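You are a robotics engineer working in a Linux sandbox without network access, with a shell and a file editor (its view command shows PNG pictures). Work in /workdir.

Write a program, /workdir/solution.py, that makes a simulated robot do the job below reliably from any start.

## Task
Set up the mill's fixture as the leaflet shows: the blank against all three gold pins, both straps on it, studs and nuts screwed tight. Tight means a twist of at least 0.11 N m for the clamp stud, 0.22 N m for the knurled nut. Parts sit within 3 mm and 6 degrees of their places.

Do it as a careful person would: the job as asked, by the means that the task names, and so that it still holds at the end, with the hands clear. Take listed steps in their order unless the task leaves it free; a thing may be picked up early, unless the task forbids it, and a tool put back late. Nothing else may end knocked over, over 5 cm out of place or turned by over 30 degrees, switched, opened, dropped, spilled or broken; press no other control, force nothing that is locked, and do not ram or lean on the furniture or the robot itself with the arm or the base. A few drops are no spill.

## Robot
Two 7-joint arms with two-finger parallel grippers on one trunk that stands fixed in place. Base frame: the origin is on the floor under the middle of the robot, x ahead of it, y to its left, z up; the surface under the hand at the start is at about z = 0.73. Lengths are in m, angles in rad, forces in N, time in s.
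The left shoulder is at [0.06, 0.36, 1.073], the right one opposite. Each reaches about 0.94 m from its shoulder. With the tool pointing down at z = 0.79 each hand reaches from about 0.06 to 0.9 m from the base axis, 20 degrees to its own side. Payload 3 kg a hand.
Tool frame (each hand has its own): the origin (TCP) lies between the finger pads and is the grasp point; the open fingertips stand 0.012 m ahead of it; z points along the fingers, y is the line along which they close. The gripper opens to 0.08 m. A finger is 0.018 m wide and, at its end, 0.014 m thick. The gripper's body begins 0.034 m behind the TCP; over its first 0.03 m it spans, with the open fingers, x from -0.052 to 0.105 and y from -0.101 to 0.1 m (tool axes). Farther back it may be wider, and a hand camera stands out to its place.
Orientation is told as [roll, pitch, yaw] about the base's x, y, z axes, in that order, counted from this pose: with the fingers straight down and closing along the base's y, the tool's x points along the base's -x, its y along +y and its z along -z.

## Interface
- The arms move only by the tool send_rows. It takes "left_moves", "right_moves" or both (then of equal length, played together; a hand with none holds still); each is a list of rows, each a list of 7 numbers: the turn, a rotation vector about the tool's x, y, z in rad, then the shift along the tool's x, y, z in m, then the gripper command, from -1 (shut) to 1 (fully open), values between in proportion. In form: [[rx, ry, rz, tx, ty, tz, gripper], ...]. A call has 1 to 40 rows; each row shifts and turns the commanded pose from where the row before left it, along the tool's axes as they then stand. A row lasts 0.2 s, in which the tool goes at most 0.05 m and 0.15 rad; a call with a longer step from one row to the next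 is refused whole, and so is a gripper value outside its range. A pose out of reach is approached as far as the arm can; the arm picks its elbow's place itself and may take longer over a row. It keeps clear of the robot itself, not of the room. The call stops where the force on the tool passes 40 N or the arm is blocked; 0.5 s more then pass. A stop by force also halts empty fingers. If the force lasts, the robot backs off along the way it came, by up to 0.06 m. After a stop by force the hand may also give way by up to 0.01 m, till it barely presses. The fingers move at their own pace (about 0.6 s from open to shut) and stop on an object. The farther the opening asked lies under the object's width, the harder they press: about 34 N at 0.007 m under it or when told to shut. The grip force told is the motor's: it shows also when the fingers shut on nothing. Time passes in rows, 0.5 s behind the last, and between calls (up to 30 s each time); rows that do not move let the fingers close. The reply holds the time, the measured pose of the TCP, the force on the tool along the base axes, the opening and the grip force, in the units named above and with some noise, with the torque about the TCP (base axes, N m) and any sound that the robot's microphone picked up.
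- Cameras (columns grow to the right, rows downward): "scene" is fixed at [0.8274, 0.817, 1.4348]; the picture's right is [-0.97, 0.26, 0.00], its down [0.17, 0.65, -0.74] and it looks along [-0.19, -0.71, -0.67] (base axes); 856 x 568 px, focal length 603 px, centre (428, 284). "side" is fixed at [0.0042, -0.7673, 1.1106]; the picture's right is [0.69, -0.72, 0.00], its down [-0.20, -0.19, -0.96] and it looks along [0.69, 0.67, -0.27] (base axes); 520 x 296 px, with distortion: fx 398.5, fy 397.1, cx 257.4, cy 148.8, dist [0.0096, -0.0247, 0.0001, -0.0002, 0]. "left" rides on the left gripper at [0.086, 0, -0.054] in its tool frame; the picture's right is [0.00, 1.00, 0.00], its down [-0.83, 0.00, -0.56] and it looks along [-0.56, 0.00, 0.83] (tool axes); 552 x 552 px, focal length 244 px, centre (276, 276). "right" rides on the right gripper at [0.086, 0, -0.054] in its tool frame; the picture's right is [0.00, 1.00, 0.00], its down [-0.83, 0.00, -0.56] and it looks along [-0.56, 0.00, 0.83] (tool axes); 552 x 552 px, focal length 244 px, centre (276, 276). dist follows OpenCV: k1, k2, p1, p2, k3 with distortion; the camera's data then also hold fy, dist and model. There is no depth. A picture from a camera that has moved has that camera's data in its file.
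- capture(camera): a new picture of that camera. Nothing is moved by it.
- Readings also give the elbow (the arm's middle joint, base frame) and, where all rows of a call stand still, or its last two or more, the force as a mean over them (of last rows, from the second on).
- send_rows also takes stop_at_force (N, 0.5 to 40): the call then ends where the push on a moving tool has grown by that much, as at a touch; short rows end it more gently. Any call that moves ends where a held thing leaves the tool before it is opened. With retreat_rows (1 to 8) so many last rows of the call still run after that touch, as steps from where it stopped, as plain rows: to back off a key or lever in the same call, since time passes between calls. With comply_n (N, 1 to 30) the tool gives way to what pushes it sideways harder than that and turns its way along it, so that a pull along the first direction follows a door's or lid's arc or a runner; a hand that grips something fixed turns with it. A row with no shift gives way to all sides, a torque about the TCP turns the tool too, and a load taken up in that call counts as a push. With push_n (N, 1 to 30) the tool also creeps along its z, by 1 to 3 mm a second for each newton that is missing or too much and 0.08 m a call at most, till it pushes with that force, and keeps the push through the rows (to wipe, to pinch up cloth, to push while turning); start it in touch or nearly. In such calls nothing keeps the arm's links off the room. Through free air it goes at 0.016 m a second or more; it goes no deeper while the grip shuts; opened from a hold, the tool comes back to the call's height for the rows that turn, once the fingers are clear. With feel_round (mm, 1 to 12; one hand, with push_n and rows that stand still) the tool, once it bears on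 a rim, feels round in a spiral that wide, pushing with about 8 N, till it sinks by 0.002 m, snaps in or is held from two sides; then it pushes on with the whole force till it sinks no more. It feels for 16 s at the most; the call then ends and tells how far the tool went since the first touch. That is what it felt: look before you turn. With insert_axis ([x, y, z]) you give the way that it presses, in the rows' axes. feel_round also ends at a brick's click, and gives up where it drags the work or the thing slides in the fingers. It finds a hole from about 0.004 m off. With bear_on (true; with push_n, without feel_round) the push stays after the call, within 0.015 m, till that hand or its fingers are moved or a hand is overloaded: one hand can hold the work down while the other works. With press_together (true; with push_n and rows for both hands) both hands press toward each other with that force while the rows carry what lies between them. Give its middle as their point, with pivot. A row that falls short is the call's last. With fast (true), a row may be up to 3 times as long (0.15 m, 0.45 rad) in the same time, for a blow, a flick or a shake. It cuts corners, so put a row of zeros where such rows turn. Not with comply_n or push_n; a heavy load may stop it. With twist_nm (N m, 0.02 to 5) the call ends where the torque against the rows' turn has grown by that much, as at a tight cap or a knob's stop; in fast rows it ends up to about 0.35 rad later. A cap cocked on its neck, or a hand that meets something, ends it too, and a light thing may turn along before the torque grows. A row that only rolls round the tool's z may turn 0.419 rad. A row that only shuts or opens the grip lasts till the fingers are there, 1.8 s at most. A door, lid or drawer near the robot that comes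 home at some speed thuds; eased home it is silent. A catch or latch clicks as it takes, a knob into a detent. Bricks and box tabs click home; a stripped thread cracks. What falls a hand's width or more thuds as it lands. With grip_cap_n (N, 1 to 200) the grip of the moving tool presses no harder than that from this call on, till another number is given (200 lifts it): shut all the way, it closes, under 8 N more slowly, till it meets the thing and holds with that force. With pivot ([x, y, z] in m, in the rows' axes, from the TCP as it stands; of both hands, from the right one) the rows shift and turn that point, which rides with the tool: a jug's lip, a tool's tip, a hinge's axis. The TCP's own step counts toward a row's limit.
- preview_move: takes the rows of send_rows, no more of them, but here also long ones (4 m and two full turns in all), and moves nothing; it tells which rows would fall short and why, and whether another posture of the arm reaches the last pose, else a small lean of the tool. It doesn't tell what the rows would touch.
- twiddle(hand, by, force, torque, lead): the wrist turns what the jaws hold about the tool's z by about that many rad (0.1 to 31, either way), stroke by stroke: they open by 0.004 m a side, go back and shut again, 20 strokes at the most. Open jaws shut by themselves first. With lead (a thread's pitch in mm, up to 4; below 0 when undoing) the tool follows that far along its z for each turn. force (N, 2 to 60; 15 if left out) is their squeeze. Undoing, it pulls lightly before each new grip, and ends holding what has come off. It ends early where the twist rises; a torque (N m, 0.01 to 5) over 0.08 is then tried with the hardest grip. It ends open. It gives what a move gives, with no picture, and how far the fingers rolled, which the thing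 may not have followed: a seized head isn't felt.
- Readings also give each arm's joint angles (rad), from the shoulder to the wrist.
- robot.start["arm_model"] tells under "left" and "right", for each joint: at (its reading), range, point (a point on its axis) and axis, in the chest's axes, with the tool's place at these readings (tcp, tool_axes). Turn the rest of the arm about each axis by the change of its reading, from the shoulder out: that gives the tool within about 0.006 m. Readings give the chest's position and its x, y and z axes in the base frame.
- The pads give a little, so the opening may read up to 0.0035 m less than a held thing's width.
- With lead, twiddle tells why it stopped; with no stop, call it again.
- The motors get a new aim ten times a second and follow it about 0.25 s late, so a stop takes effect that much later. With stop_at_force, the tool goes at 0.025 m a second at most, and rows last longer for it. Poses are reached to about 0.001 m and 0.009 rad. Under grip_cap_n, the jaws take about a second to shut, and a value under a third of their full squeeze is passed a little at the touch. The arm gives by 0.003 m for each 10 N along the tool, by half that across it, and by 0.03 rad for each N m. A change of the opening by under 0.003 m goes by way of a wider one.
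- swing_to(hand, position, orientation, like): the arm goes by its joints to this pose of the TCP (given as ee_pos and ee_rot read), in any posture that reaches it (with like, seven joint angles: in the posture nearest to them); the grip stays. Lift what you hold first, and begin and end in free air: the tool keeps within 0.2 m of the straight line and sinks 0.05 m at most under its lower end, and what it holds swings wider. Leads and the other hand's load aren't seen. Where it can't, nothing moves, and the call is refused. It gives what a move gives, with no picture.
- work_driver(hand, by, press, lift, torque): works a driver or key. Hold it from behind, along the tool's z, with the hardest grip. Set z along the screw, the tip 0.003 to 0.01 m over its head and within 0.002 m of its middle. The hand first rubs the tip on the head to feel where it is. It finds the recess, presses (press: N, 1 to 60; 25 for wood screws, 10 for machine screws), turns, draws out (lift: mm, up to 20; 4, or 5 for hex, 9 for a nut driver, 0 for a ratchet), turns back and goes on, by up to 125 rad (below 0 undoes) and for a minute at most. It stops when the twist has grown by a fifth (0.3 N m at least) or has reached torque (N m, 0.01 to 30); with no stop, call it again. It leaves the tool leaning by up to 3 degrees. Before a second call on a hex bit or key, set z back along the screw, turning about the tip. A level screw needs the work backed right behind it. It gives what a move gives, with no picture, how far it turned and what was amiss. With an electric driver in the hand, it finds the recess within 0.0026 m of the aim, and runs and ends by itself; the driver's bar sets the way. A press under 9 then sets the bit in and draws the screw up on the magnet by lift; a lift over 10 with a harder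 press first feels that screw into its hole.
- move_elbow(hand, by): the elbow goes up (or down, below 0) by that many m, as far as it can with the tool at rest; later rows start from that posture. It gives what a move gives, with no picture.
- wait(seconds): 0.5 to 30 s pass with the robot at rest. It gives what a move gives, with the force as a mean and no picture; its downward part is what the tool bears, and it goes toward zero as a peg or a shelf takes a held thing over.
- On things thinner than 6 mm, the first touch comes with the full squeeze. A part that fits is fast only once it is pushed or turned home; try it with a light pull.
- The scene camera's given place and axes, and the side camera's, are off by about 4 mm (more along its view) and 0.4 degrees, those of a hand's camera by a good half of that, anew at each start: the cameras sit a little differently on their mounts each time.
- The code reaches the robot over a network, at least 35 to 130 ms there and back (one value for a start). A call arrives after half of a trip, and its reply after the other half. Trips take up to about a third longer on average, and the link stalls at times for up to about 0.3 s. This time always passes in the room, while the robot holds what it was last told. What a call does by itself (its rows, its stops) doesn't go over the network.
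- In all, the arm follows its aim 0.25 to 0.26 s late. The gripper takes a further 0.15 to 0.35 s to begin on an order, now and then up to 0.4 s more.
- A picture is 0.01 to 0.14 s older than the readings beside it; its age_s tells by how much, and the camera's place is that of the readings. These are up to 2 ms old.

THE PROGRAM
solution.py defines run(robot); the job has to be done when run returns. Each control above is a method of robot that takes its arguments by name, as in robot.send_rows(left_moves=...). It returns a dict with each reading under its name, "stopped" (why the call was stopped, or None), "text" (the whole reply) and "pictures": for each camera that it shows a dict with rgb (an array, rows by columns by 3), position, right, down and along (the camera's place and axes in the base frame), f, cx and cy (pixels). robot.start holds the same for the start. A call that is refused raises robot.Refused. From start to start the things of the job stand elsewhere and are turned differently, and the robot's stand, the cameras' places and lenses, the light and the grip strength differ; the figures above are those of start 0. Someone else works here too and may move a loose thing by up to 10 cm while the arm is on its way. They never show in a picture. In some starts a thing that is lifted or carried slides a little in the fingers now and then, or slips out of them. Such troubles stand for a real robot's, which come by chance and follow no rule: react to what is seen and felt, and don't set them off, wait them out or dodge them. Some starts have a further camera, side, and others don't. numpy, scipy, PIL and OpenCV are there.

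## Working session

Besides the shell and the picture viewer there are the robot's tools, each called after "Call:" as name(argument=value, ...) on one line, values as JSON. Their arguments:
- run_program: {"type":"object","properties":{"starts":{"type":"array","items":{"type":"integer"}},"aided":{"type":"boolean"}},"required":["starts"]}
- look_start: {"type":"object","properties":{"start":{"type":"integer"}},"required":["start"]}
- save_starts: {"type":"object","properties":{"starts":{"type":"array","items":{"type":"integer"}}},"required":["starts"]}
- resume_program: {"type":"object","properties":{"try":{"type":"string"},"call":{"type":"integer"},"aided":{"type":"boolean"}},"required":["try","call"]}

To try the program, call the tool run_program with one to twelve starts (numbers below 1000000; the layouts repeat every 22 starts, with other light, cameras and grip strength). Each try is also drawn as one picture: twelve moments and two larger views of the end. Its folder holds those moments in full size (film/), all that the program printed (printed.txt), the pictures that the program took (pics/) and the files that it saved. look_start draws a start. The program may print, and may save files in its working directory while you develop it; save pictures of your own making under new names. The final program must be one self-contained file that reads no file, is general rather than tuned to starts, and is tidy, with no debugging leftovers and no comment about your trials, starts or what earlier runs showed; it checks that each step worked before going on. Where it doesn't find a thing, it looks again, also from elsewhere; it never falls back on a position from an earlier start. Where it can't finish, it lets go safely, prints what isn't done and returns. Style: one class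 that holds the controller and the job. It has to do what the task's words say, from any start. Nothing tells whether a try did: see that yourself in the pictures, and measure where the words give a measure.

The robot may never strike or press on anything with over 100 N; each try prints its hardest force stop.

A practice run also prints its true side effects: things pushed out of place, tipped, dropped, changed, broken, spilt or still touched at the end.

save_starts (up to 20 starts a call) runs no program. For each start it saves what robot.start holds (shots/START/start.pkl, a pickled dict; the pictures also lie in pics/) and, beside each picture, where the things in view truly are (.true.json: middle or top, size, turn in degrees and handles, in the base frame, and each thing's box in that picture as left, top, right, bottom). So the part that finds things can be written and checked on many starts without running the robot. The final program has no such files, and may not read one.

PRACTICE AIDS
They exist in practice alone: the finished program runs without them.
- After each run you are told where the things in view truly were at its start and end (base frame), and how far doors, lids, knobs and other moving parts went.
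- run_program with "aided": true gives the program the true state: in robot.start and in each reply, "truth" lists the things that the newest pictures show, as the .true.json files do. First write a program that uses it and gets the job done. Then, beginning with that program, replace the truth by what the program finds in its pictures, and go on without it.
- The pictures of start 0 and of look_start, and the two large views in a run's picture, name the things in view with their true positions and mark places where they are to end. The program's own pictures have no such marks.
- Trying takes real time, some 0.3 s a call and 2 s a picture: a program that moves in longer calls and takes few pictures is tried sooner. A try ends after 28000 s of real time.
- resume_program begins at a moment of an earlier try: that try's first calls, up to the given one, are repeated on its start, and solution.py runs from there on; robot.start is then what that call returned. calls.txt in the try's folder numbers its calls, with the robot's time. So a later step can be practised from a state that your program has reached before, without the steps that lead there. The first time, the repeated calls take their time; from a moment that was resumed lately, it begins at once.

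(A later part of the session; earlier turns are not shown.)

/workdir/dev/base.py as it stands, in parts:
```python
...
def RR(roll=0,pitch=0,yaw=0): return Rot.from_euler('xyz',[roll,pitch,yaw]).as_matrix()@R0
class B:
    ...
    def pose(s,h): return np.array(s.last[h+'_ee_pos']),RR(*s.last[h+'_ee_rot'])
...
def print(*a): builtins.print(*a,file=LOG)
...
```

View /workdir/tmp/a.png

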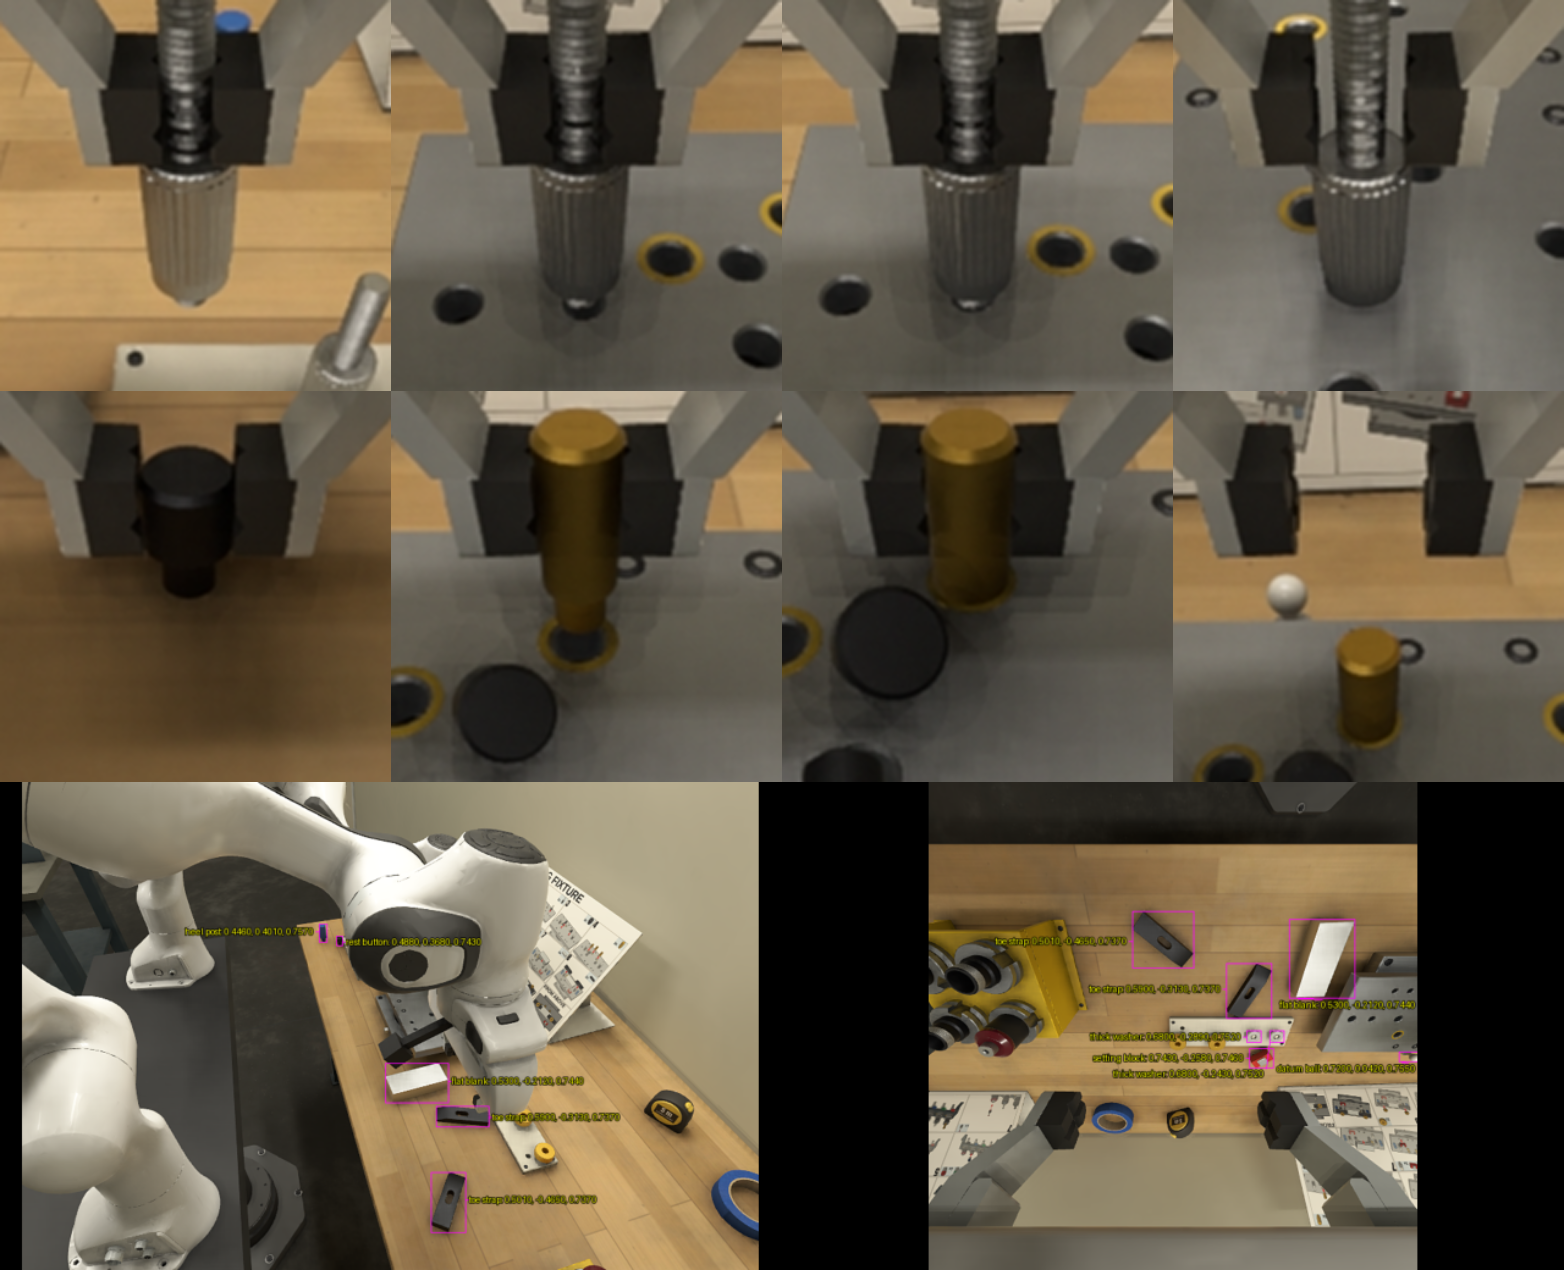

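```bash
cd /workdir; cat > dev/e1.py <<'E'
def run(robot):
    b=B(robot)
    tr=robot.start['truth']; tr=tr['things'] if isinstance(tr,dict) else tr
    print(robot.start['truth'])
    st=[t for t in tr if 'stud' in t['name']][0]['centre']
    C=np.array([st[0]-.018,st[1]-.372,.79])
    def cap(h,nm):
        r=robot.capture(camera=h); p=r['pictures'][h]
        cv2.imwrite(f'cap_{nm}.png',p['rgb'][:,:,::-1])
        pickle.dump(dict(cam={k:v for k,v in p.items() if k!='rgb'},hand=h,last={k:v for k,v in b.last.items() if k!='pictures'},truth=r.get('truth')),open(f'cap_{nm}.pkl','wb'))
    def go(h,p,R):
        rows=b.rows(h,p,R); 
        b.last=robot.send_rows(**{h+'_moves':rows+[[0,0,0,0,0,0,b.g[h]]]})
        if b.last['stopped'] or np.linalg.norm(b.pose(h)[0]-p)>.005: print('short',h,p,b.pose(h)[0],b.last['stopped'])
    go('right',[.40,-.50,1.05],RR())
    for h,sg in (('left',1),('right',-1)):
        k=0
        for x,pit,ys in ((.55,.2,(.10,.32,.54)),(.745,0,(.54,.32,.10))):
            for y in ys:
                go(h,[x,y*sg,.98],RR(0,pit,0)); cap(h,f'{h}_s{k}'); k+=1
        sh=np.array([.06,.36*sg]); d=C[:2]-sh; az=np.arctan2(d[1],d[0])
        for i,(r,p,y) in enumerate([(0,0,0),(0,-.3,0),(0,.1,1.3),(-.35,0,1.3),(0,.1,-1.3),(.35,0,-1.3)]):
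            R=RR(r,p,y+az); al=R@np.array([-.563,0,.826]); dn=R@np.array([-.826,0,-.563]); a=al-.15*dn; a/=np.linalg.norm(a)
            P=C-np.r_[d/np.linalg.norm(d)*max(0,np.linalg.norm(d)-.73),0]
            q=P-a*.21-R@np.array([.086,0,-.054]); q[2]=max(q[2],.88)
            go(h,q,R); cap(h,f'{h}_c{i}')
        go(h,[*b.pose(h)[0][:2],.95],RR(0,0,az))
        k=0
        for t in sorted(tr,key=lambda t:t['centre'][1]*sg):
            P=np.array(t['centre'])
            if (t['name'] in ('setting block','flat blank','toe strap','thick washer'))!=(h=='right'): continue
            d=P[:2]-sh; n=np.linalg.norm(d); q=sh+d/n*min(n,.765)
            go(h,[*q,.885],RR(0,0,np.arctan2(d[1],d[0])+(.8 if k%2 else -.8))); cap(h,f'{h}_p{k}'); k+=1
        go(h,[*b.pose(h)[0][:2],.98],RR()); go(h,[.40,.50*sg,1.05],RR())
E
cat dev/base.py dev/e1.py > solution.py
```

```text
(no output)
```

Call:
run_program(starts=[0,1,2,3,4,5,6,7,8,10,11], aided=true)

```text
start 0: the program ran to its end; ended at 119 s after 87 calls; force stops 0; side effects: none; picture: runs/010_start0/film.png
truly, at the start (base frame, m): rest button middle [0.514, 0.111, 0.743], turned 119.0 degrees; locating pin middle [0.56, 0.381, 0.738], turned -90.0 degrees; rest button middle [0.641, 0.494, 0.743], turned 75.0 degrees; locating pin middle [0.68, 0.354, 0.76], turned -90.0 degrees; rest button middle [0.78, 0.306, 0.743], turned -44.0 degrees; locating pin middle [0.623, 0.168, 0.752], turned -102.0 degrees; datum ball middle [0.825, 0.377, 0.755], turned -145.0 degrees; setting block middle [0.866, -0.13, 0.746], turned -122.0 degrees; flat blank middle [0.587, -0.131, 0.744], turned -172.0 degrees; heel post middle [0.789, 0.474, 0.757], turned -24.0 degrees; toe strap middle [0.568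, -0.32, 0.737], turned -178.0 degrees; thick washer middle [0.78, -0.193, 0.752], turned -90.0 degrees; heel post middle [0.605, -0.049, 0.757], turned 176.0 degrees; toe strap middle [0.614, -0.469, 0.737], turned -129.0 degrees; thick washer middle [0.784, -0.262, 0.744], turned -90.0 degrees; clamp stud middle [0.732, 0.402, 0.782], turned -90.0 degrees
truly, at the end (base frame, m): rest button middle [0.514, 0.111, 0.743], turned 119.0 degrees; locating pin middle [0.56, 0.381, 0.738], turned -90.0 degrees; rest button middle [0.641, 0.494, 0.743], turned 75.0 degrees; locating pin middle [0.68, 0.354, 0.76], turned -90.0 degrees; rest button middle [0.78, 0.306, 0.743], turned -44.0 degrees; locating pin middle [0.623, 0.168, 0.752], turned -102.0 degrees; datum ball middle [0.825, 0.377, 0.755], turned -145.0 degrees; setting block middle [0.866, -0.13, 0.746], turned -122.0 degrees; flat blank middle [0.587, -0.131, 0.744], turned -172.0 degrees; heel post middle [0.789, 0.474, 0.757], turned -24.0 degrees; toe strap middle [0.568, -0.32, 0.737], turned -178.0 degrees; thick washer middle [0.78, -0.193, 0.752], turned -90.0 degrees; heel post middle [0.605, -0.049, 0.757], turned 176.0 degrees; toe strap middle [0.614, -0.469, 0.737], turned -129.0 degrees; thick washer middle [0.784, -0.262, 0.744], turned -90.0 degrees; clamp stud middle [0.732, 0.402, 0.782], turned -90.0 degrees

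start 1: the program ran to its end; ended at 122 s after 87 calls; force stops 0; side effects: none; picture: runs/010_start1/film.png
truly, at the start (base frame, m): rest button middle [0.615, 0.315, 0.743], turned -68.0 degrees; locating pin middle [0.58, 0.252, 0.76], turned -90.0 degrees; rest button middle [0.439, -0.115, 0.743], turned -96.0 degrees; locating pin middle [0.58, 0.204, 0.76], turned -90.0 degrees; rest button middle [0.678, 0.171, 0.743], turned -81.0 degrees; locating pin middle [0.461, 0.035, 0.752], turned 16.0 degrees; datum ball middle [0.58, 0.376, 0.755], turned -9.0 degrees; setting block middle [0.59, -0.542, 0.746], turned -169.0 degrees; flat blank middle [0.498, -0.305, 0.744], turned 117.0 degrees; heel post middle [0.443, 0.183, 0.757], turned 110.0 degrees; toe strap middle [0.547, -0.419, 0.737], turned 180.0 degrees; thick washer middle [0.68, -0.343, 0.752], turned -90.0 degrees; heel post middle [0.658, 0.044, 0.757], turned 145.0 degrees; toe strap middle [0.473, -0.518, 0.737], turned 55.0 degrees; thick washer middle [0.68, -0.389, 0.752], turned -90.0 degrees; clamp stud middle [0.632, 0.252, 0.782], turned -90.0 degrees
truly, at the end (base frame, m): rest button middle [0.615, 0.315, 0.743], turned -68.0 degrees; locating pin middle [0.58, 0.252, 0.76], turned -90.0 degrees; rest button middle [0.439, -0.115, 0.743], turned -96.0 degrees; locating pin middle [0.58, 0.204, 0.76], turned -90.0 degrees; rest button middle [0.678, 0.171, 0.743], turned -81.0 degrees; locating pin middle [0.461, 0.035, 0.752], turned 16.0 degrees; datum ball middle [0.58, 0.376, 0.755], turned -9.0 degrees; setting block middle [0.59, -0.542, 0.746], turned -169.0 degrees; flat blank middle [0.498, -0.305, 0.744], turned 117.0 degrees; heel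 post middle [0.443, 0.183, 0.757], turned 110.0 degrees; toe strap middle [0.547, -0.419, 0.737], turned 180.0 degrees; thick washer middle [0.68, -0.343, 0.752], turned -90.0 degrees; heel post middle [0.658, 0.044, 0.757], turned 145.0 degrees; toe strap middle [0.473, -0.518, 0.737], turned 55.0 degrees; thick washer middle [0.68, -0.389, 0.752], turned -90.0 degrees; clamp stud middle [0.632, 0.252, 0.782], turned -90.0 degrees

start 2: the program ran to its end; ended at 117 s after 87 calls; force stops 0; side effects: none; picture: runs/010_start2/film.png
truly, at the start (base frame, m): rest button middle [0.579, 0.225, 0.743], turned -41.0 degrees; locating pin middle [0.51, 0.34, 0.752], turned -111.0 degrees; rest button middle [0.551, 0.175, 0.743], turned 95.0 degrees; locating pin middle [0.63, 0.404, 0.76], turned -90.0 degrees; rest button middle [0.784, 0.384, 0.743], turned -113.0 degrees; locating pin middle [0.605, 0.27, 0.752], turned 73.0 degrees; datum ball middle [0.64, 0.526, 0.739], turned 179.0 degrees; setting block middle [0.698, -0.409, 0.746], turned -47.0 degrees; flat blank middle [0.517, -0.025, 0.744], turned 132.0 degrees; heel post middle [0.529, 0.477, 0.757], turned 35.0 degrees; toe strap middle [0.511, -0.236, 0.737], turned 3.0 degrees; thick washer middle [0.73, -0.142, 0.752], turned -93.0 degrees; heel post middle [0.717, 0.262, 0.757], turned -40.0 degrees; toe strap middle [0.563, -0.427, 0.737], turned 110.0 degrees; thick washer middle [0.729, -0.188, 0.752], turned -84.0 degrees; clamp stud middle [0.682, 0.452, 0.782], turned -90.0 degrees
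truly, at the end (base frame, m): rest button middle [0.579, 0.225, 0.743], turned -41.0 degrees; locating pin middle [0.51, 0.34, 0.752], turned -111.0 degrees; rest button middle [0.551, 0.175, 0.743], turned 95.0 degrees; locating pin middle [0.63, 0.404, 0.76], turned -90.0 degrees; rest button middle [0.784, 0.384, 0.743], turned -113.0 degrees; locating pin middle [0.605, 0.27, 0.752], turned 73.0 degrees; datum ball middle [0.64, 0.526, 0.739], turned 179.0 degrees; setting block middle [0.698, -0.409, 0.746], turned -47.0 degrees; flat blank middle [0.517, -0.025, 0.744], turned 132.0 degrees; heel post middle [0.529, 0.477, 0.757], turned 35.0 degrees; toe strap middle [0.511, -0.236, 0.737], turned 3.0 degrees; thick washer middle [0.73, -0.142, 0.752], turned -93.0 degrees; heel post middle [0.717, 0.262, 0.757], turned -40.0 degrees; toe strap middle [0.563, -0.427, 0.737], turned 110.0 degrees; thick washer middle [0.729, -0.188, 0.752], turned -84.0 degrees; clamp stud middle [0.682, 0.452, 0.782], turned -90.0 degrees

start 3: the program ran to its end; ended at 120 s after 87 calls; force stops 0; side effects: none; picture: runs/010_start3/film.png
truly, at the start (base frame, m): rest button middle [0.74, 0.384, 0.739], turned -90.0 degrees; locating pin middle [0.509, 0.455, 0.752], turned -115.0 degrees; rest button middle [0.621, 0.191, 0.743], turned -58.0 degrees; locating pin middle [0.63, 0.354, 0.76], turned -90.0 degrees; rest button middle [0.522, 0.146, 0.743], turned -152.0 degrees; locating pin middle [0.63, 0.306, 0.76], turned -90.0 degrees; datum ball middle [0.47, 0.12, 0.755], turned 11.0 degrees; setting block middle [0.891, -0.247, 0.746], turned 157.0 degrees; flat blank middle [0.514, -0.086, 0.744], turned 78.0 degrees; heel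 post middle [0.737, 0.294, 0.757], turned -154.0 degrees; toe strap middle [0.548, -0.277, 0.737], turned 148.0 degrees; thick washer middle [0.73, -0.193, 0.752], turned -90.0 degrees; heel post middle [0.468, 0.369, 0.757], turned -107.0 degrees; toe strap middle [0.548, -0.398, 0.737], turned -144.0 degrees; thick washer middle [0.732, -0.262, 0.744], turned -89.0 degrees; clamp stud middle [0.682, 0.402, 0.782], turned -90.0 degrees
truly, at the end (base frame, m): rest button middle [0.74, 0.384, 0.739], turned -90.0 degrees; locating pin middle [0.509, 0.455, 0.752], turned -115.0 degrees; rest button middle [0.621, 0.191, 0.743], turned -58.0 degrees; locating pin middle [0.63, 0.354, 0.76], turned -90.0 degrees; rest button middle [0.522, 0.146, 0.743], turned -152.0 degrees; locating pin middle [0.63, 0.306, 0.76], turned -90.0 degrees; datum ball middle [0.47, 0.12, 0.755], turned 11.0 degrees; setting block middle [0.891, -0.247, 0.746], turned 157.0 degrees; flat blank middle [0.514, -0.086, 0.744], turned 78.0 degrees; heel post middle [0.737, 0.294, 0.757], turned -154.0 degrees; toe strap middle [0.548, -0.277, 0.737], turned 148.0 degrees; thick washer middle [0.73, -0.193, 0.752], turned -90.0 degrees; heel post middle [0.468, 0.369, 0.757], turned -107.0 degrees; toe strap middle [0.548, -0.398, 0.737], turned -144.0 degrees; thick washer middle [0.732, -0.262, 0.744], turned -89.0 degrees; clamp stud middle [0.682, 0.402, 0.782], turned -90.0 degrees

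start 4: the program ran to its end; ended at 122 s after 87 calls; force stops 0; side effects: none; picture: runs/010_start4/film.png
truly, at the start (base frame, m): rest button middle [0.532, 0.15, 0.743], turned -163.0 degrees; locating pin middle [0.572, 0.404, 0.752], turned 32.0 degrees; rest button middle [0.709, 0.165, 0.743], turned -144.0 degrees; locating pin middle [0.63, 0.304, 0.76], turned -90.0 degrees; rest button middle [0.511, 0.057, 0.743], turned 20.0 degrees; locating pin middle [0.63, 0.256, 0.76], turned -90.0 degrees; datum ball middle [0.756, 0.359, 0.739], turned -90.0 degrees; setting block middle [0.747, -0.558, 0.746], turned 76.0 degrees; flat blank middle [0.58, -0.204, 0.744], turned 1.0 degrees; heel post middle [0.555, 0.025, 0.757], turned 168.0 degrees; toe strap middle [0.592, -0.316, 0.737], turned -11.0 degrees; thick washer middle [0.73, -0.243, 0.752], turned -90.0 degrees; heel post middle [0.632, 0.162, 0.757], turned -55.0 degrees; toe strap middle [0.566, -0.412, 0.737], turned -4.0 degrees; thick washer middle [0.73, -0.288, 0.752], turned -92.0 degrees; clamp stud middle [0.682, 0.352, 0.782], turned -90.0 degrees
truly, at the end (base frame, m): rest button middle [0.532, 0.15, 0.743], turned -163.0 degrees; locating pin middle [0.572, 0.404, 0.752], turned 32.0 degrees; rest button middle [0.709, 0.165, 0.743], turned -144.0 degrees; locating pin middle [0.63, 0.304, 0.76], turned -90.0 degrees; rest button middle [0.511, 0.057, 0.743], turned 20.0 degrees; locating pin middle [0.63, 0.256, 0.76], turned -90.0 degrees; datum ball middle [0.756, 0.359, 0.739], turned -90.0 degrees; setting block middle [0.747, -0.558, 0.746], turned 76.0 degrees; flat blank middle [0.58, -0.204, 0.744], turned 1.0 degrees; heel post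 middle [0.555, 0.025, 0.757], turned 168.0 degrees; toe strap middle [0.592, -0.316, 0.737], turned -11.0 degrees; thick washer middle [0.73, -0.243, 0.752], turned -90.0 degrees; heel post middle [0.632, 0.162, 0.757], turned -55.0 degrees; toe strap middle [0.566, -0.412, 0.737], turned -4.0 degrees; thick washer middle [0.73, -0.288, 0.752], turned -92.0 degrees; clamp stud middle [0.682, 0.352, 0.782], turned -90.0 degrees

start 5: the program ran to its end; ended at 119 s after 87 calls; force stops 0; side effects: none; picture: runs/010_start5/film.png
truly, at the start (base frame, m): rest button middle [0.715, 0.282, 0.743], turned 55.0 degrees; locating pin middle [0.58, 0.402, 0.76], turned -90.0 degrees; rest button middle [0.442, 0.181, 0.743], turned 116.0 degrees; locating pin middle [0.58, 0.354, 0.76], turned -90.0 degrees; rest button middle [0.426, -0.01, 0.743], turned 71.0 degrees; locating pin middle [0.516, 0.16, 0.752], turned 87.0 degrees; datum ball middle [0.732, 0.086, 0.755], turned 1.0 degrees; setting block middle [0.733, -0.183, 0.747], turned -174.0 degrees; flat blank middle [0.519, -0.179, 0.744], turned -138.0 degrees; heel post middle [0.497, 0.203, 0.757], turned 153.0 degrees; toe strap middle [0.465, -0.295, 0.737], turned -157.0 degrees; thick washer middle [0.68, -0.193, 0.752], turned -90.0 degrees; heel post middle [0.425, 0.091, 0.757], turned 69.0 degrees; toe strap middle [0.499, -0.469, 0.737], turned 101.0 degrees; thick washer middle [0.679, -0.261, 0.744], turned -92.0 degrees; clamp stud middle [0.632, 0.402, 0.782], turned -90.0 degrees
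truly, at the end (base frame, m): rest button middle [0.715, 0.282, 0.743], turned 55.0 degrees; locating pin middle [0.58, 0.402, 0.76], turned -90.0 degrees; rest button middle [0.442, 0.181, 0.743], turned 116.0 degrees; locating pin middle [0.58, 0.354, 0.76], turned -90.0 degrees; rest button middle [0.426, -0.01, 0.743], turned 71.0 degrees; locating pin middle [0.516, 0.16, 0.752], turned 87.0 degrees; datum ball middle [0.732, 0.086, 0.755], turned 1.0 degrees; setting block middle [0.733, -0.183, 0.747], turned -174.0 degrees; flat blank middle [0.519, -0.179, 0.744], turned -138.0 degrees; heel post middle [0.497, 0.203, 0.757], turned 153.0 degrees; toe strap middle [0.465, -0.295, 0.737], turned -157.0 degrees; thick washer middle [0.68, -0.193, 0.752], turned -90.0 degrees; heel post middle [0.425, 0.091, 0.757], turned 69.0 degrees; toe strap middle [0.499, -0.469, 0.737], turned 101.0 degrees; thick washer middle [0.679, -0.261, 0.744], turned -92.0 degrees; clamp stud middle [0.632, 0.402, 0.782], turned -90.0 degrees

start 6: the program ran to its end; ended at 120 s after 87 calls; force stops 0; side effects: none; picture: runs/010_start6/film.png
truly, at the start (base frame, m): rest button middle [0.818, 0.443, 0.743], turned -88.0 degrees; locating pin middle [0.536, 0.448, 0.752], turned -112.0 degrees; rest button middle [0.517, 0.284, 0.743], turned -61.0 degrees; locating pin middle [0.68, 0.354, 0.76], turned -90.0 degrees; rest button middle [0.588, 0.299, 0.743], turned -171.0 degrees; locating pin middle [0.68, 0.306, 0.76], turned -90.0 degrees; datum ball middle [0.698, 0.193, 0.755], turned 115.0 degrees; setting block middle [0.845, -0.178, 0.741], turned -119.0 degrees; flat blank middle [0.588, -0.073, 0.744], turned 141.0 degrees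; heel post middle [0.773, 0.417, 0.757], turned -95.0 degrees; toe strap middle [0.553, -0.199, 0.737], turned -84.0 degrees; thick washer middle [0.78, -0.193, 0.752], turned -90.0 degrees; heel post middle [0.838, 0.201, 0.757], turned -139.0 degrees; toe strap middle [0.717, -0.456, 0.737], turned -17.0 degrees; thick washer middle [0.78, -0.239, 0.752], turned -90.0 degrees; clamp stud middle [0.732, 0.402, 0.782], turned -90.0 degrees
truly, at the end (base frame, m): rest button middle [0.818, 0.443, 0.743], turned -88.0 degrees; locating pin middle [0.536, 0.448, 0.752], turned -112.0 degrees; rest button middle [0.517, 0.284, 0.743], turned -61.0 degrees; locating pin middle [0.68, 0.354, 0.76], turned -90.0 degrees; rest button middle [0.588, 0.299, 0.743], turned -171.0 degrees; locating pin middle [0.68, 0.306, 0.76], turned -90.0 degrees; datum ball middle [0.698, 0.193, 0.755], turned 115.0 degrees; setting block middle [0.845, -0.178, 0.741], turned -119.0 degrees; flat blank middle [0.588, -0.073, 0.744], turned 141.0 degrees; heel post middle [0.773, 0.417, 0.757], turned -95.0 degrees; toe strap middle [0.553, -0.199, 0.737], turned -84.0 degrees; thick washer middle [0.78, -0.193, 0.752], turned -90.0 degrees; heel post middle [0.838, 0.201, 0.757], turned -139.0 degrees; toe strap middle [0.717, -0.456, 0.737], turned -17.0 degrees; thick washer middle [0.78, -0.239, 0.752], turned -90.0 degrees; clamp stud middle [0.732, 0.402, 0.782], turned -90.0 degrees

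start 7: the program ran to its end; ended at 118 s after 87 calls; force stops 0; side effects: none; picture: runs/010_start7/film.png
truly, at the start (base frame, m): rest button middle [0.651, 0.295, 0.739], turned 1.0 degrees; locating pin middle [0.616, 0.548, 0.752], turned -153.0 degrees; rest button middle [0.778, 0.348, 0.743], turned 24.0 degrees; locating pin middle [0.63, 0.454, 0.76], turned -90.0 degrees; rest button middle [0.501, 0.542, 0.743], turned -169.0 degrees; locating pin middle [0.63, 0.406, 0.76], turned -90.0 degrees; datum ball middle [0.471, 0.237, 0.755], turned -137.0 degrees; setting block middle [0.795, -0.2, 0.741], turned -134.0 degrees; flat blank middle [0.543, -0.047, 0.744], turned 169.0 degrees; heel post middle [0.53, 0.439, 0.757], turned -179.0 degrees; toe strap middle [0.631, -0.301, 0.737], turned -162.0 degrees; thick washer middle [0.73, -0.093, 0.752], turned -90.0 degrees; heel post middle [0.559, 0.215, 0.757], turned -17.0 degrees; toe strap middle [0.509, -0.342, 0.737], turned -48.0 degrees; thick washer middle [0.73, -0.139, 0.752], turned -90.0 degrees; clamp stud middle [0.682, 0.502, 0.782], turned -90.0 degrees
truly, at the end (base frame, m): rest button middle [0.651, 0.295, 0.739], turned 1.0 degrees; locating pin middle [0.616, 0.548, 0.752], turned -153.0 degrees; rest button middle [0.778, 0.348, 0.743], turned 24.0 degrees; locating pin middle [0.63, 0.454, 0.76], turned -90.0 degrees; rest button middle [0.501, 0.542, 0.743], turned -169.0 degrees; locating pin middle [0.63, 0.406, 0.76], turned -90.0 degrees; datum ball middle [0.471, 0.237, 0.755], turned -137.0 degrees; setting block middle [0.795, -0.2, 0.741], turned -134.0 degrees; flat blank middle [0.543, -0.047, 0.744], turned 169.0 degrees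; heel post middle [0.53, 0.439, 0.757], turned -179.0 degrees; toe strap middle [0.631, -0.301, 0.737], turned -162.0 degrees; thick washer middle [0.73, -0.093, 0.752], turned -90.0 degrees; heel post middle [0.559, 0.215, 0.757], turned -17.0 degrees; toe strap middle [0.509, -0.342, 0.737], turned -48.0 degrees; thick washer middle [0.73, -0.139, 0.752], turned -90.0 degrees; clamp stud middle [0.682, 0.502, 0.782], turned -90.0 degrees

start 8: the program ran to its end; ended at 120 s after 87 calls; force stops 0; side effects: none; picture: runs/010_start8/film.png
truly, at the start (base frame, m): rest button middle [0.582, 0.427, 0.743], turned 135.0 degrees; locating pin middle [0.58, 0.482, 0.752], turned 164.0 degrees; rest button middle [0.572, 0.221, 0.743], turned 74.0 degrees; locating pin middle [0.68, 0.404, 0.76], turned -90.0 degrees; rest button middle [0.575, 0.038, 0.743], turned -126.0 degrees; locating pin middle [0.68, 0.356, 0.76], turned -90.0 degrees; datum ball middle [0.837, 0.419, 0.755], turned -42.0 degrees; setting block middle [0.849, -0.289, 0.741], turned 30.0 degrees; flat blank middle [0.61, -0.077, 0.744], turned 67.0 degrees; heel post middle [0.584, 0.153, 0.757], turned 78.0 degrees; toe strap middle [0.568, -0.225, 0.737], turned 154.0 degrees; thick washer middle [0.78, -0.143, 0.752], turned -90.0 degrees; heel post middle [0.514, 0.135, 0.757], turned -53.0 degrees; toe strap middle [0.633, -0.33, 0.737], turned 1.0 degrees; thick washer middle [0.78, -0.189, 0.752], turned -90.0 degrees; clamp stud middle [0.732, 0.452, 0.782], turned -90.0 degrees
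truly, at the end (base frame, m): rest button middle [0.582, 0.427, 0.743], turned 135.0 degrees; locating pin middle [0.58, 0.482, 0.752], turned 164.0 degrees; rest button middle [0.572, 0.221, 0.743], turned 74.0 degrees; locating pin middle [0.68, 0.404, 0.76], turned -90.0 degrees; rest button middle [0.575, 0.038, 0.743], turned -126.0 degrees; locating pin middle [0.68, 0.356, 0.76], turned -90.0 degrees; datum ball middle [0.837, 0.419, 0.755], turned -42.0 degrees; setting block middle [0.849, -0.289, 0.741], turned 30.0 degrees; flat blank middle [0.61, -0.077, 0.744], turned 67.0 degrees; heel post middle [0.584, 0.153, 0.757], turned 78.0 degrees; toe strap middle [0.568, -0.225, 0.737], turned 154.0 degrees; thick washer middle [0.78, -0.143, 0.752], turned -90.0 degrees; heel post middle [0.514, 0.135, 0.757], turned -53.0 degrees; toe strap middle [0.633, -0.33, 0.737], turned 1.0 degrees; thick washer middle [0.78, -0.189, 0.752], turned -90.0 degrees; clamp stud middle [0.732, 0.452, 0.782], turned -90.0 degrees

start 10: the program ran to its end; ended at 124 s after 87 calls; force stops 0; side effects: none; picture: runs/010_start10/film.png
truly, at the start (base frame, m): rest button middle [0.578, 0.406, 0.751], turned 25.0 degrees; locating pin middle [0.536, 0.544, 0.752], turned 4.0 degrees; rest button middle [0.486, 0.245, 0.743], turned -163.0 degrees; locating pin middle [0.63, 0.454, 0.76], turned -90.0 degrees; rest button middle [0.761, 0.483, 0.743], turned -135.0 degrees; locating pin middle [0.63, 0.406, 0.76], turned -90.0 degrees; datum ball middle [0.796, 0.093, 0.755], turned 61.0 degrees; setting block middle [0.635, -0.278, 0.746], turned 177.0 degrees; flat blank middle [0.639, -0.065, 0.744], turned 76.0 degrees; heel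 post middle [0.866, 0.547, 0.757], turned -27.0 degrees; toe strap middle [0.515, -0.175, 0.737], turned -13.0 degrees; thick washer middle [0.73, -0.094, 0.752], turned -93.0 degrees; heel post middle [0.779, 0.149, 0.757], turned 31.0 degrees; toe strap middle [0.659, -0.354, 0.737], turned 33.0 degrees; thick washer middle [0.73, -0.139, 0.752], turned -90.0 degrees; clamp stud middle [0.682, 0.502, 0.782], turned -90.0 degrees
truly, at the end (base frame, m): rest button middle [0.578, 0.406, 0.751], turned 25.0 degrees; locating pin middle [0.536, 0.544, 0.752], turned 4.0 degrees; rest button middle [0.486, 0.245, 0.743], turned -163.0 degrees; locating pin middle [0.63, 0.454, 0.76], turned -90.0 degrees; rest button middle [0.761, 0.483, 0.743], turned -135.0 degrees; locating pin middle [0.63, 0.406, 0.76], turned -90.0 degrees; datum ball middle [0.796, 0.093, 0.755], turned 61.0 degrees; setting block middle [0.635, -0.278, 0.746], turned 177.0 degrees; flat blank middle [0.639, -0.065, 0.744], turned 76.0 degrees; heel post middle [0.866, 0.547, 0.757], turned -27.0 degrees; toe strap middle [0.515, -0.175, 0.737], turned -13.0 degrees; thick washer middle [0.73, -0.094, 0.752], turned -93.0 degrees; heel post middle [0.779, 0.149, 0.757], turned 31.0 degrees; toe strap middle [0.659, -0.354, 0.737], turned 33.0 degrees; thick washer middle [0.73, -0.139, 0.752], turned -90.0 degrees; clamp stud middle [0.682, 0.502, 0.782], turned -90.0 degrees

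start 11: the program ran to its end; ended at 123 s after 87 calls; force stops 0; side effects: none; picture: runs/010_start11/film.png
truly, at the start (base frame, m): rest button middle [0.713, 0.417, 0.743], turned -84.0 degrees; locating pin middle [0.599, 0.41, 0.752], turned -143.0 degrees; rest button middle [0.532, 0.394, 0.743], turned -26.0 degrees; locating pin middle [0.58, 0.304, 0.76], turned -90.0 degrees; rest button middle [0.672, 0.262, 0.743], turned -125.0 degrees; locating pin middle [0.58, 0.256, 0.76], turned -90.0 degrees; datum ball middle [0.507, 0.048, 0.755], turned -162.0 degrees; setting block middle [0.773, -0.182, 0.746], turned 166.0 degrees; flat blank middle [0.566, -0.232, 0.744], turned -176.0 degrees; heel post middle [0.529, 0.107, 0.757], turned -125.0 degrees; toe strap middle [0.46, -0.339, 0.737], turned -10.0 degrees; thick washer middle [0.679, -0.243, 0.752], turned -91.0 degrees; heel post middle [0.481, 0.247, 0.757], turned 159.0 degrees; toe strap middle [0.459, -0.445, 0.737], turned 65.0 degrees; thick washer middle [0.68, -0.321, 0.744], turned -93.0 degrees; clamp stud middle [0.632, 0.352, 0.782], turned -90.0 degrees
truly, at the end (base frame, m): rest button middle [0.713, 0.417, 0.743], turned -84.0 degrees; locating pin middle [0.599, 0.41, 0.752], turned -143.0 degrees; rest button middle [0.532, 0.394, 0.743], turned -26.0 degrees; locating pin middle [0.58, 0.304, 0.76], turned -90.0 degrees; rest button middle [0.672, 0.262, 0.743], turned -125.0 degrees; locating pin middle [0.58, 0.256, 0.76], turned -90.0 degrees; datum ball middle [0.507, 0.048, 0.755], turned -162.0 degrees; setting block middle [0.773, -0.182, 0.746], turned 166.0 degrees; flat blank middle [0.566, -0.232, 0.744], turned -176.0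 degrees; heel post middle [0.529, 0.107, 0.757], turned -125.0 degrees; toe strap middle [0.46, -0.339, 0.737], turned -10.0 degrees; thick washer middle [0.679, -0.243, 0.752], turned -91.0 degrees; heel post middle [0.481, 0.247, 0.757], turned 159.0 degrees; toe strap middle [0.459, -0.445, 0.737], turned 65.0 degrees; thick washer middle [0.68, -0.321, 0.744], turned -93.0 degrees; clamp stud middle [0.632, 0.352, 0.782], turned -90.0 degrees
```

```bash
cd /workdir; grep -h short runs/010*/log.txt | cut -c1-150 | head -20; python3 -c "
import pickle,glob,collections
for f in sorted(glob.glob('runs/010_start0/cap_*.pkl')):
    t=pickle.load(open(f,'rb'))['truth']
    t=t['things'] if isinstance(t,dict) else t
    print(f[-14:],None if t is None else dict(collections.Counter(x['name'][-5:] for x in t)))
" | sed -n '1p;14p;20p;30p'
```

```text
ap_left_c0.pkl {'utton': 3, 'g pin': 3, ' ball': 1, 'block': 1, 'blank': 1, ' post': 2, 'strap': 2, 'asher': 2, ' stud': 1}
ap_left_p7.pkl {'utton': 3, 'g pin': 3, ' ball': 1, 'block': 1, 'blank': 1, ' post': 2, 'strap': 2, 'asher': 2, ' stud': 1}
ap_left_s3.pkl {'utton': 3, 'g pin': 3, ' ball': 1, 'block': 1, 'blank': 1, ' post': 2, 'strap': 2, 'asher': 2, ' stud': 1}
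p_right_p1.pkl {'utton': 3, 'g pin': 3, ' ball': 1, 'block': 1, 'blank': 1, ' post': 2, 'strap': 2, 'asher': 2, ' stud': 1}
```

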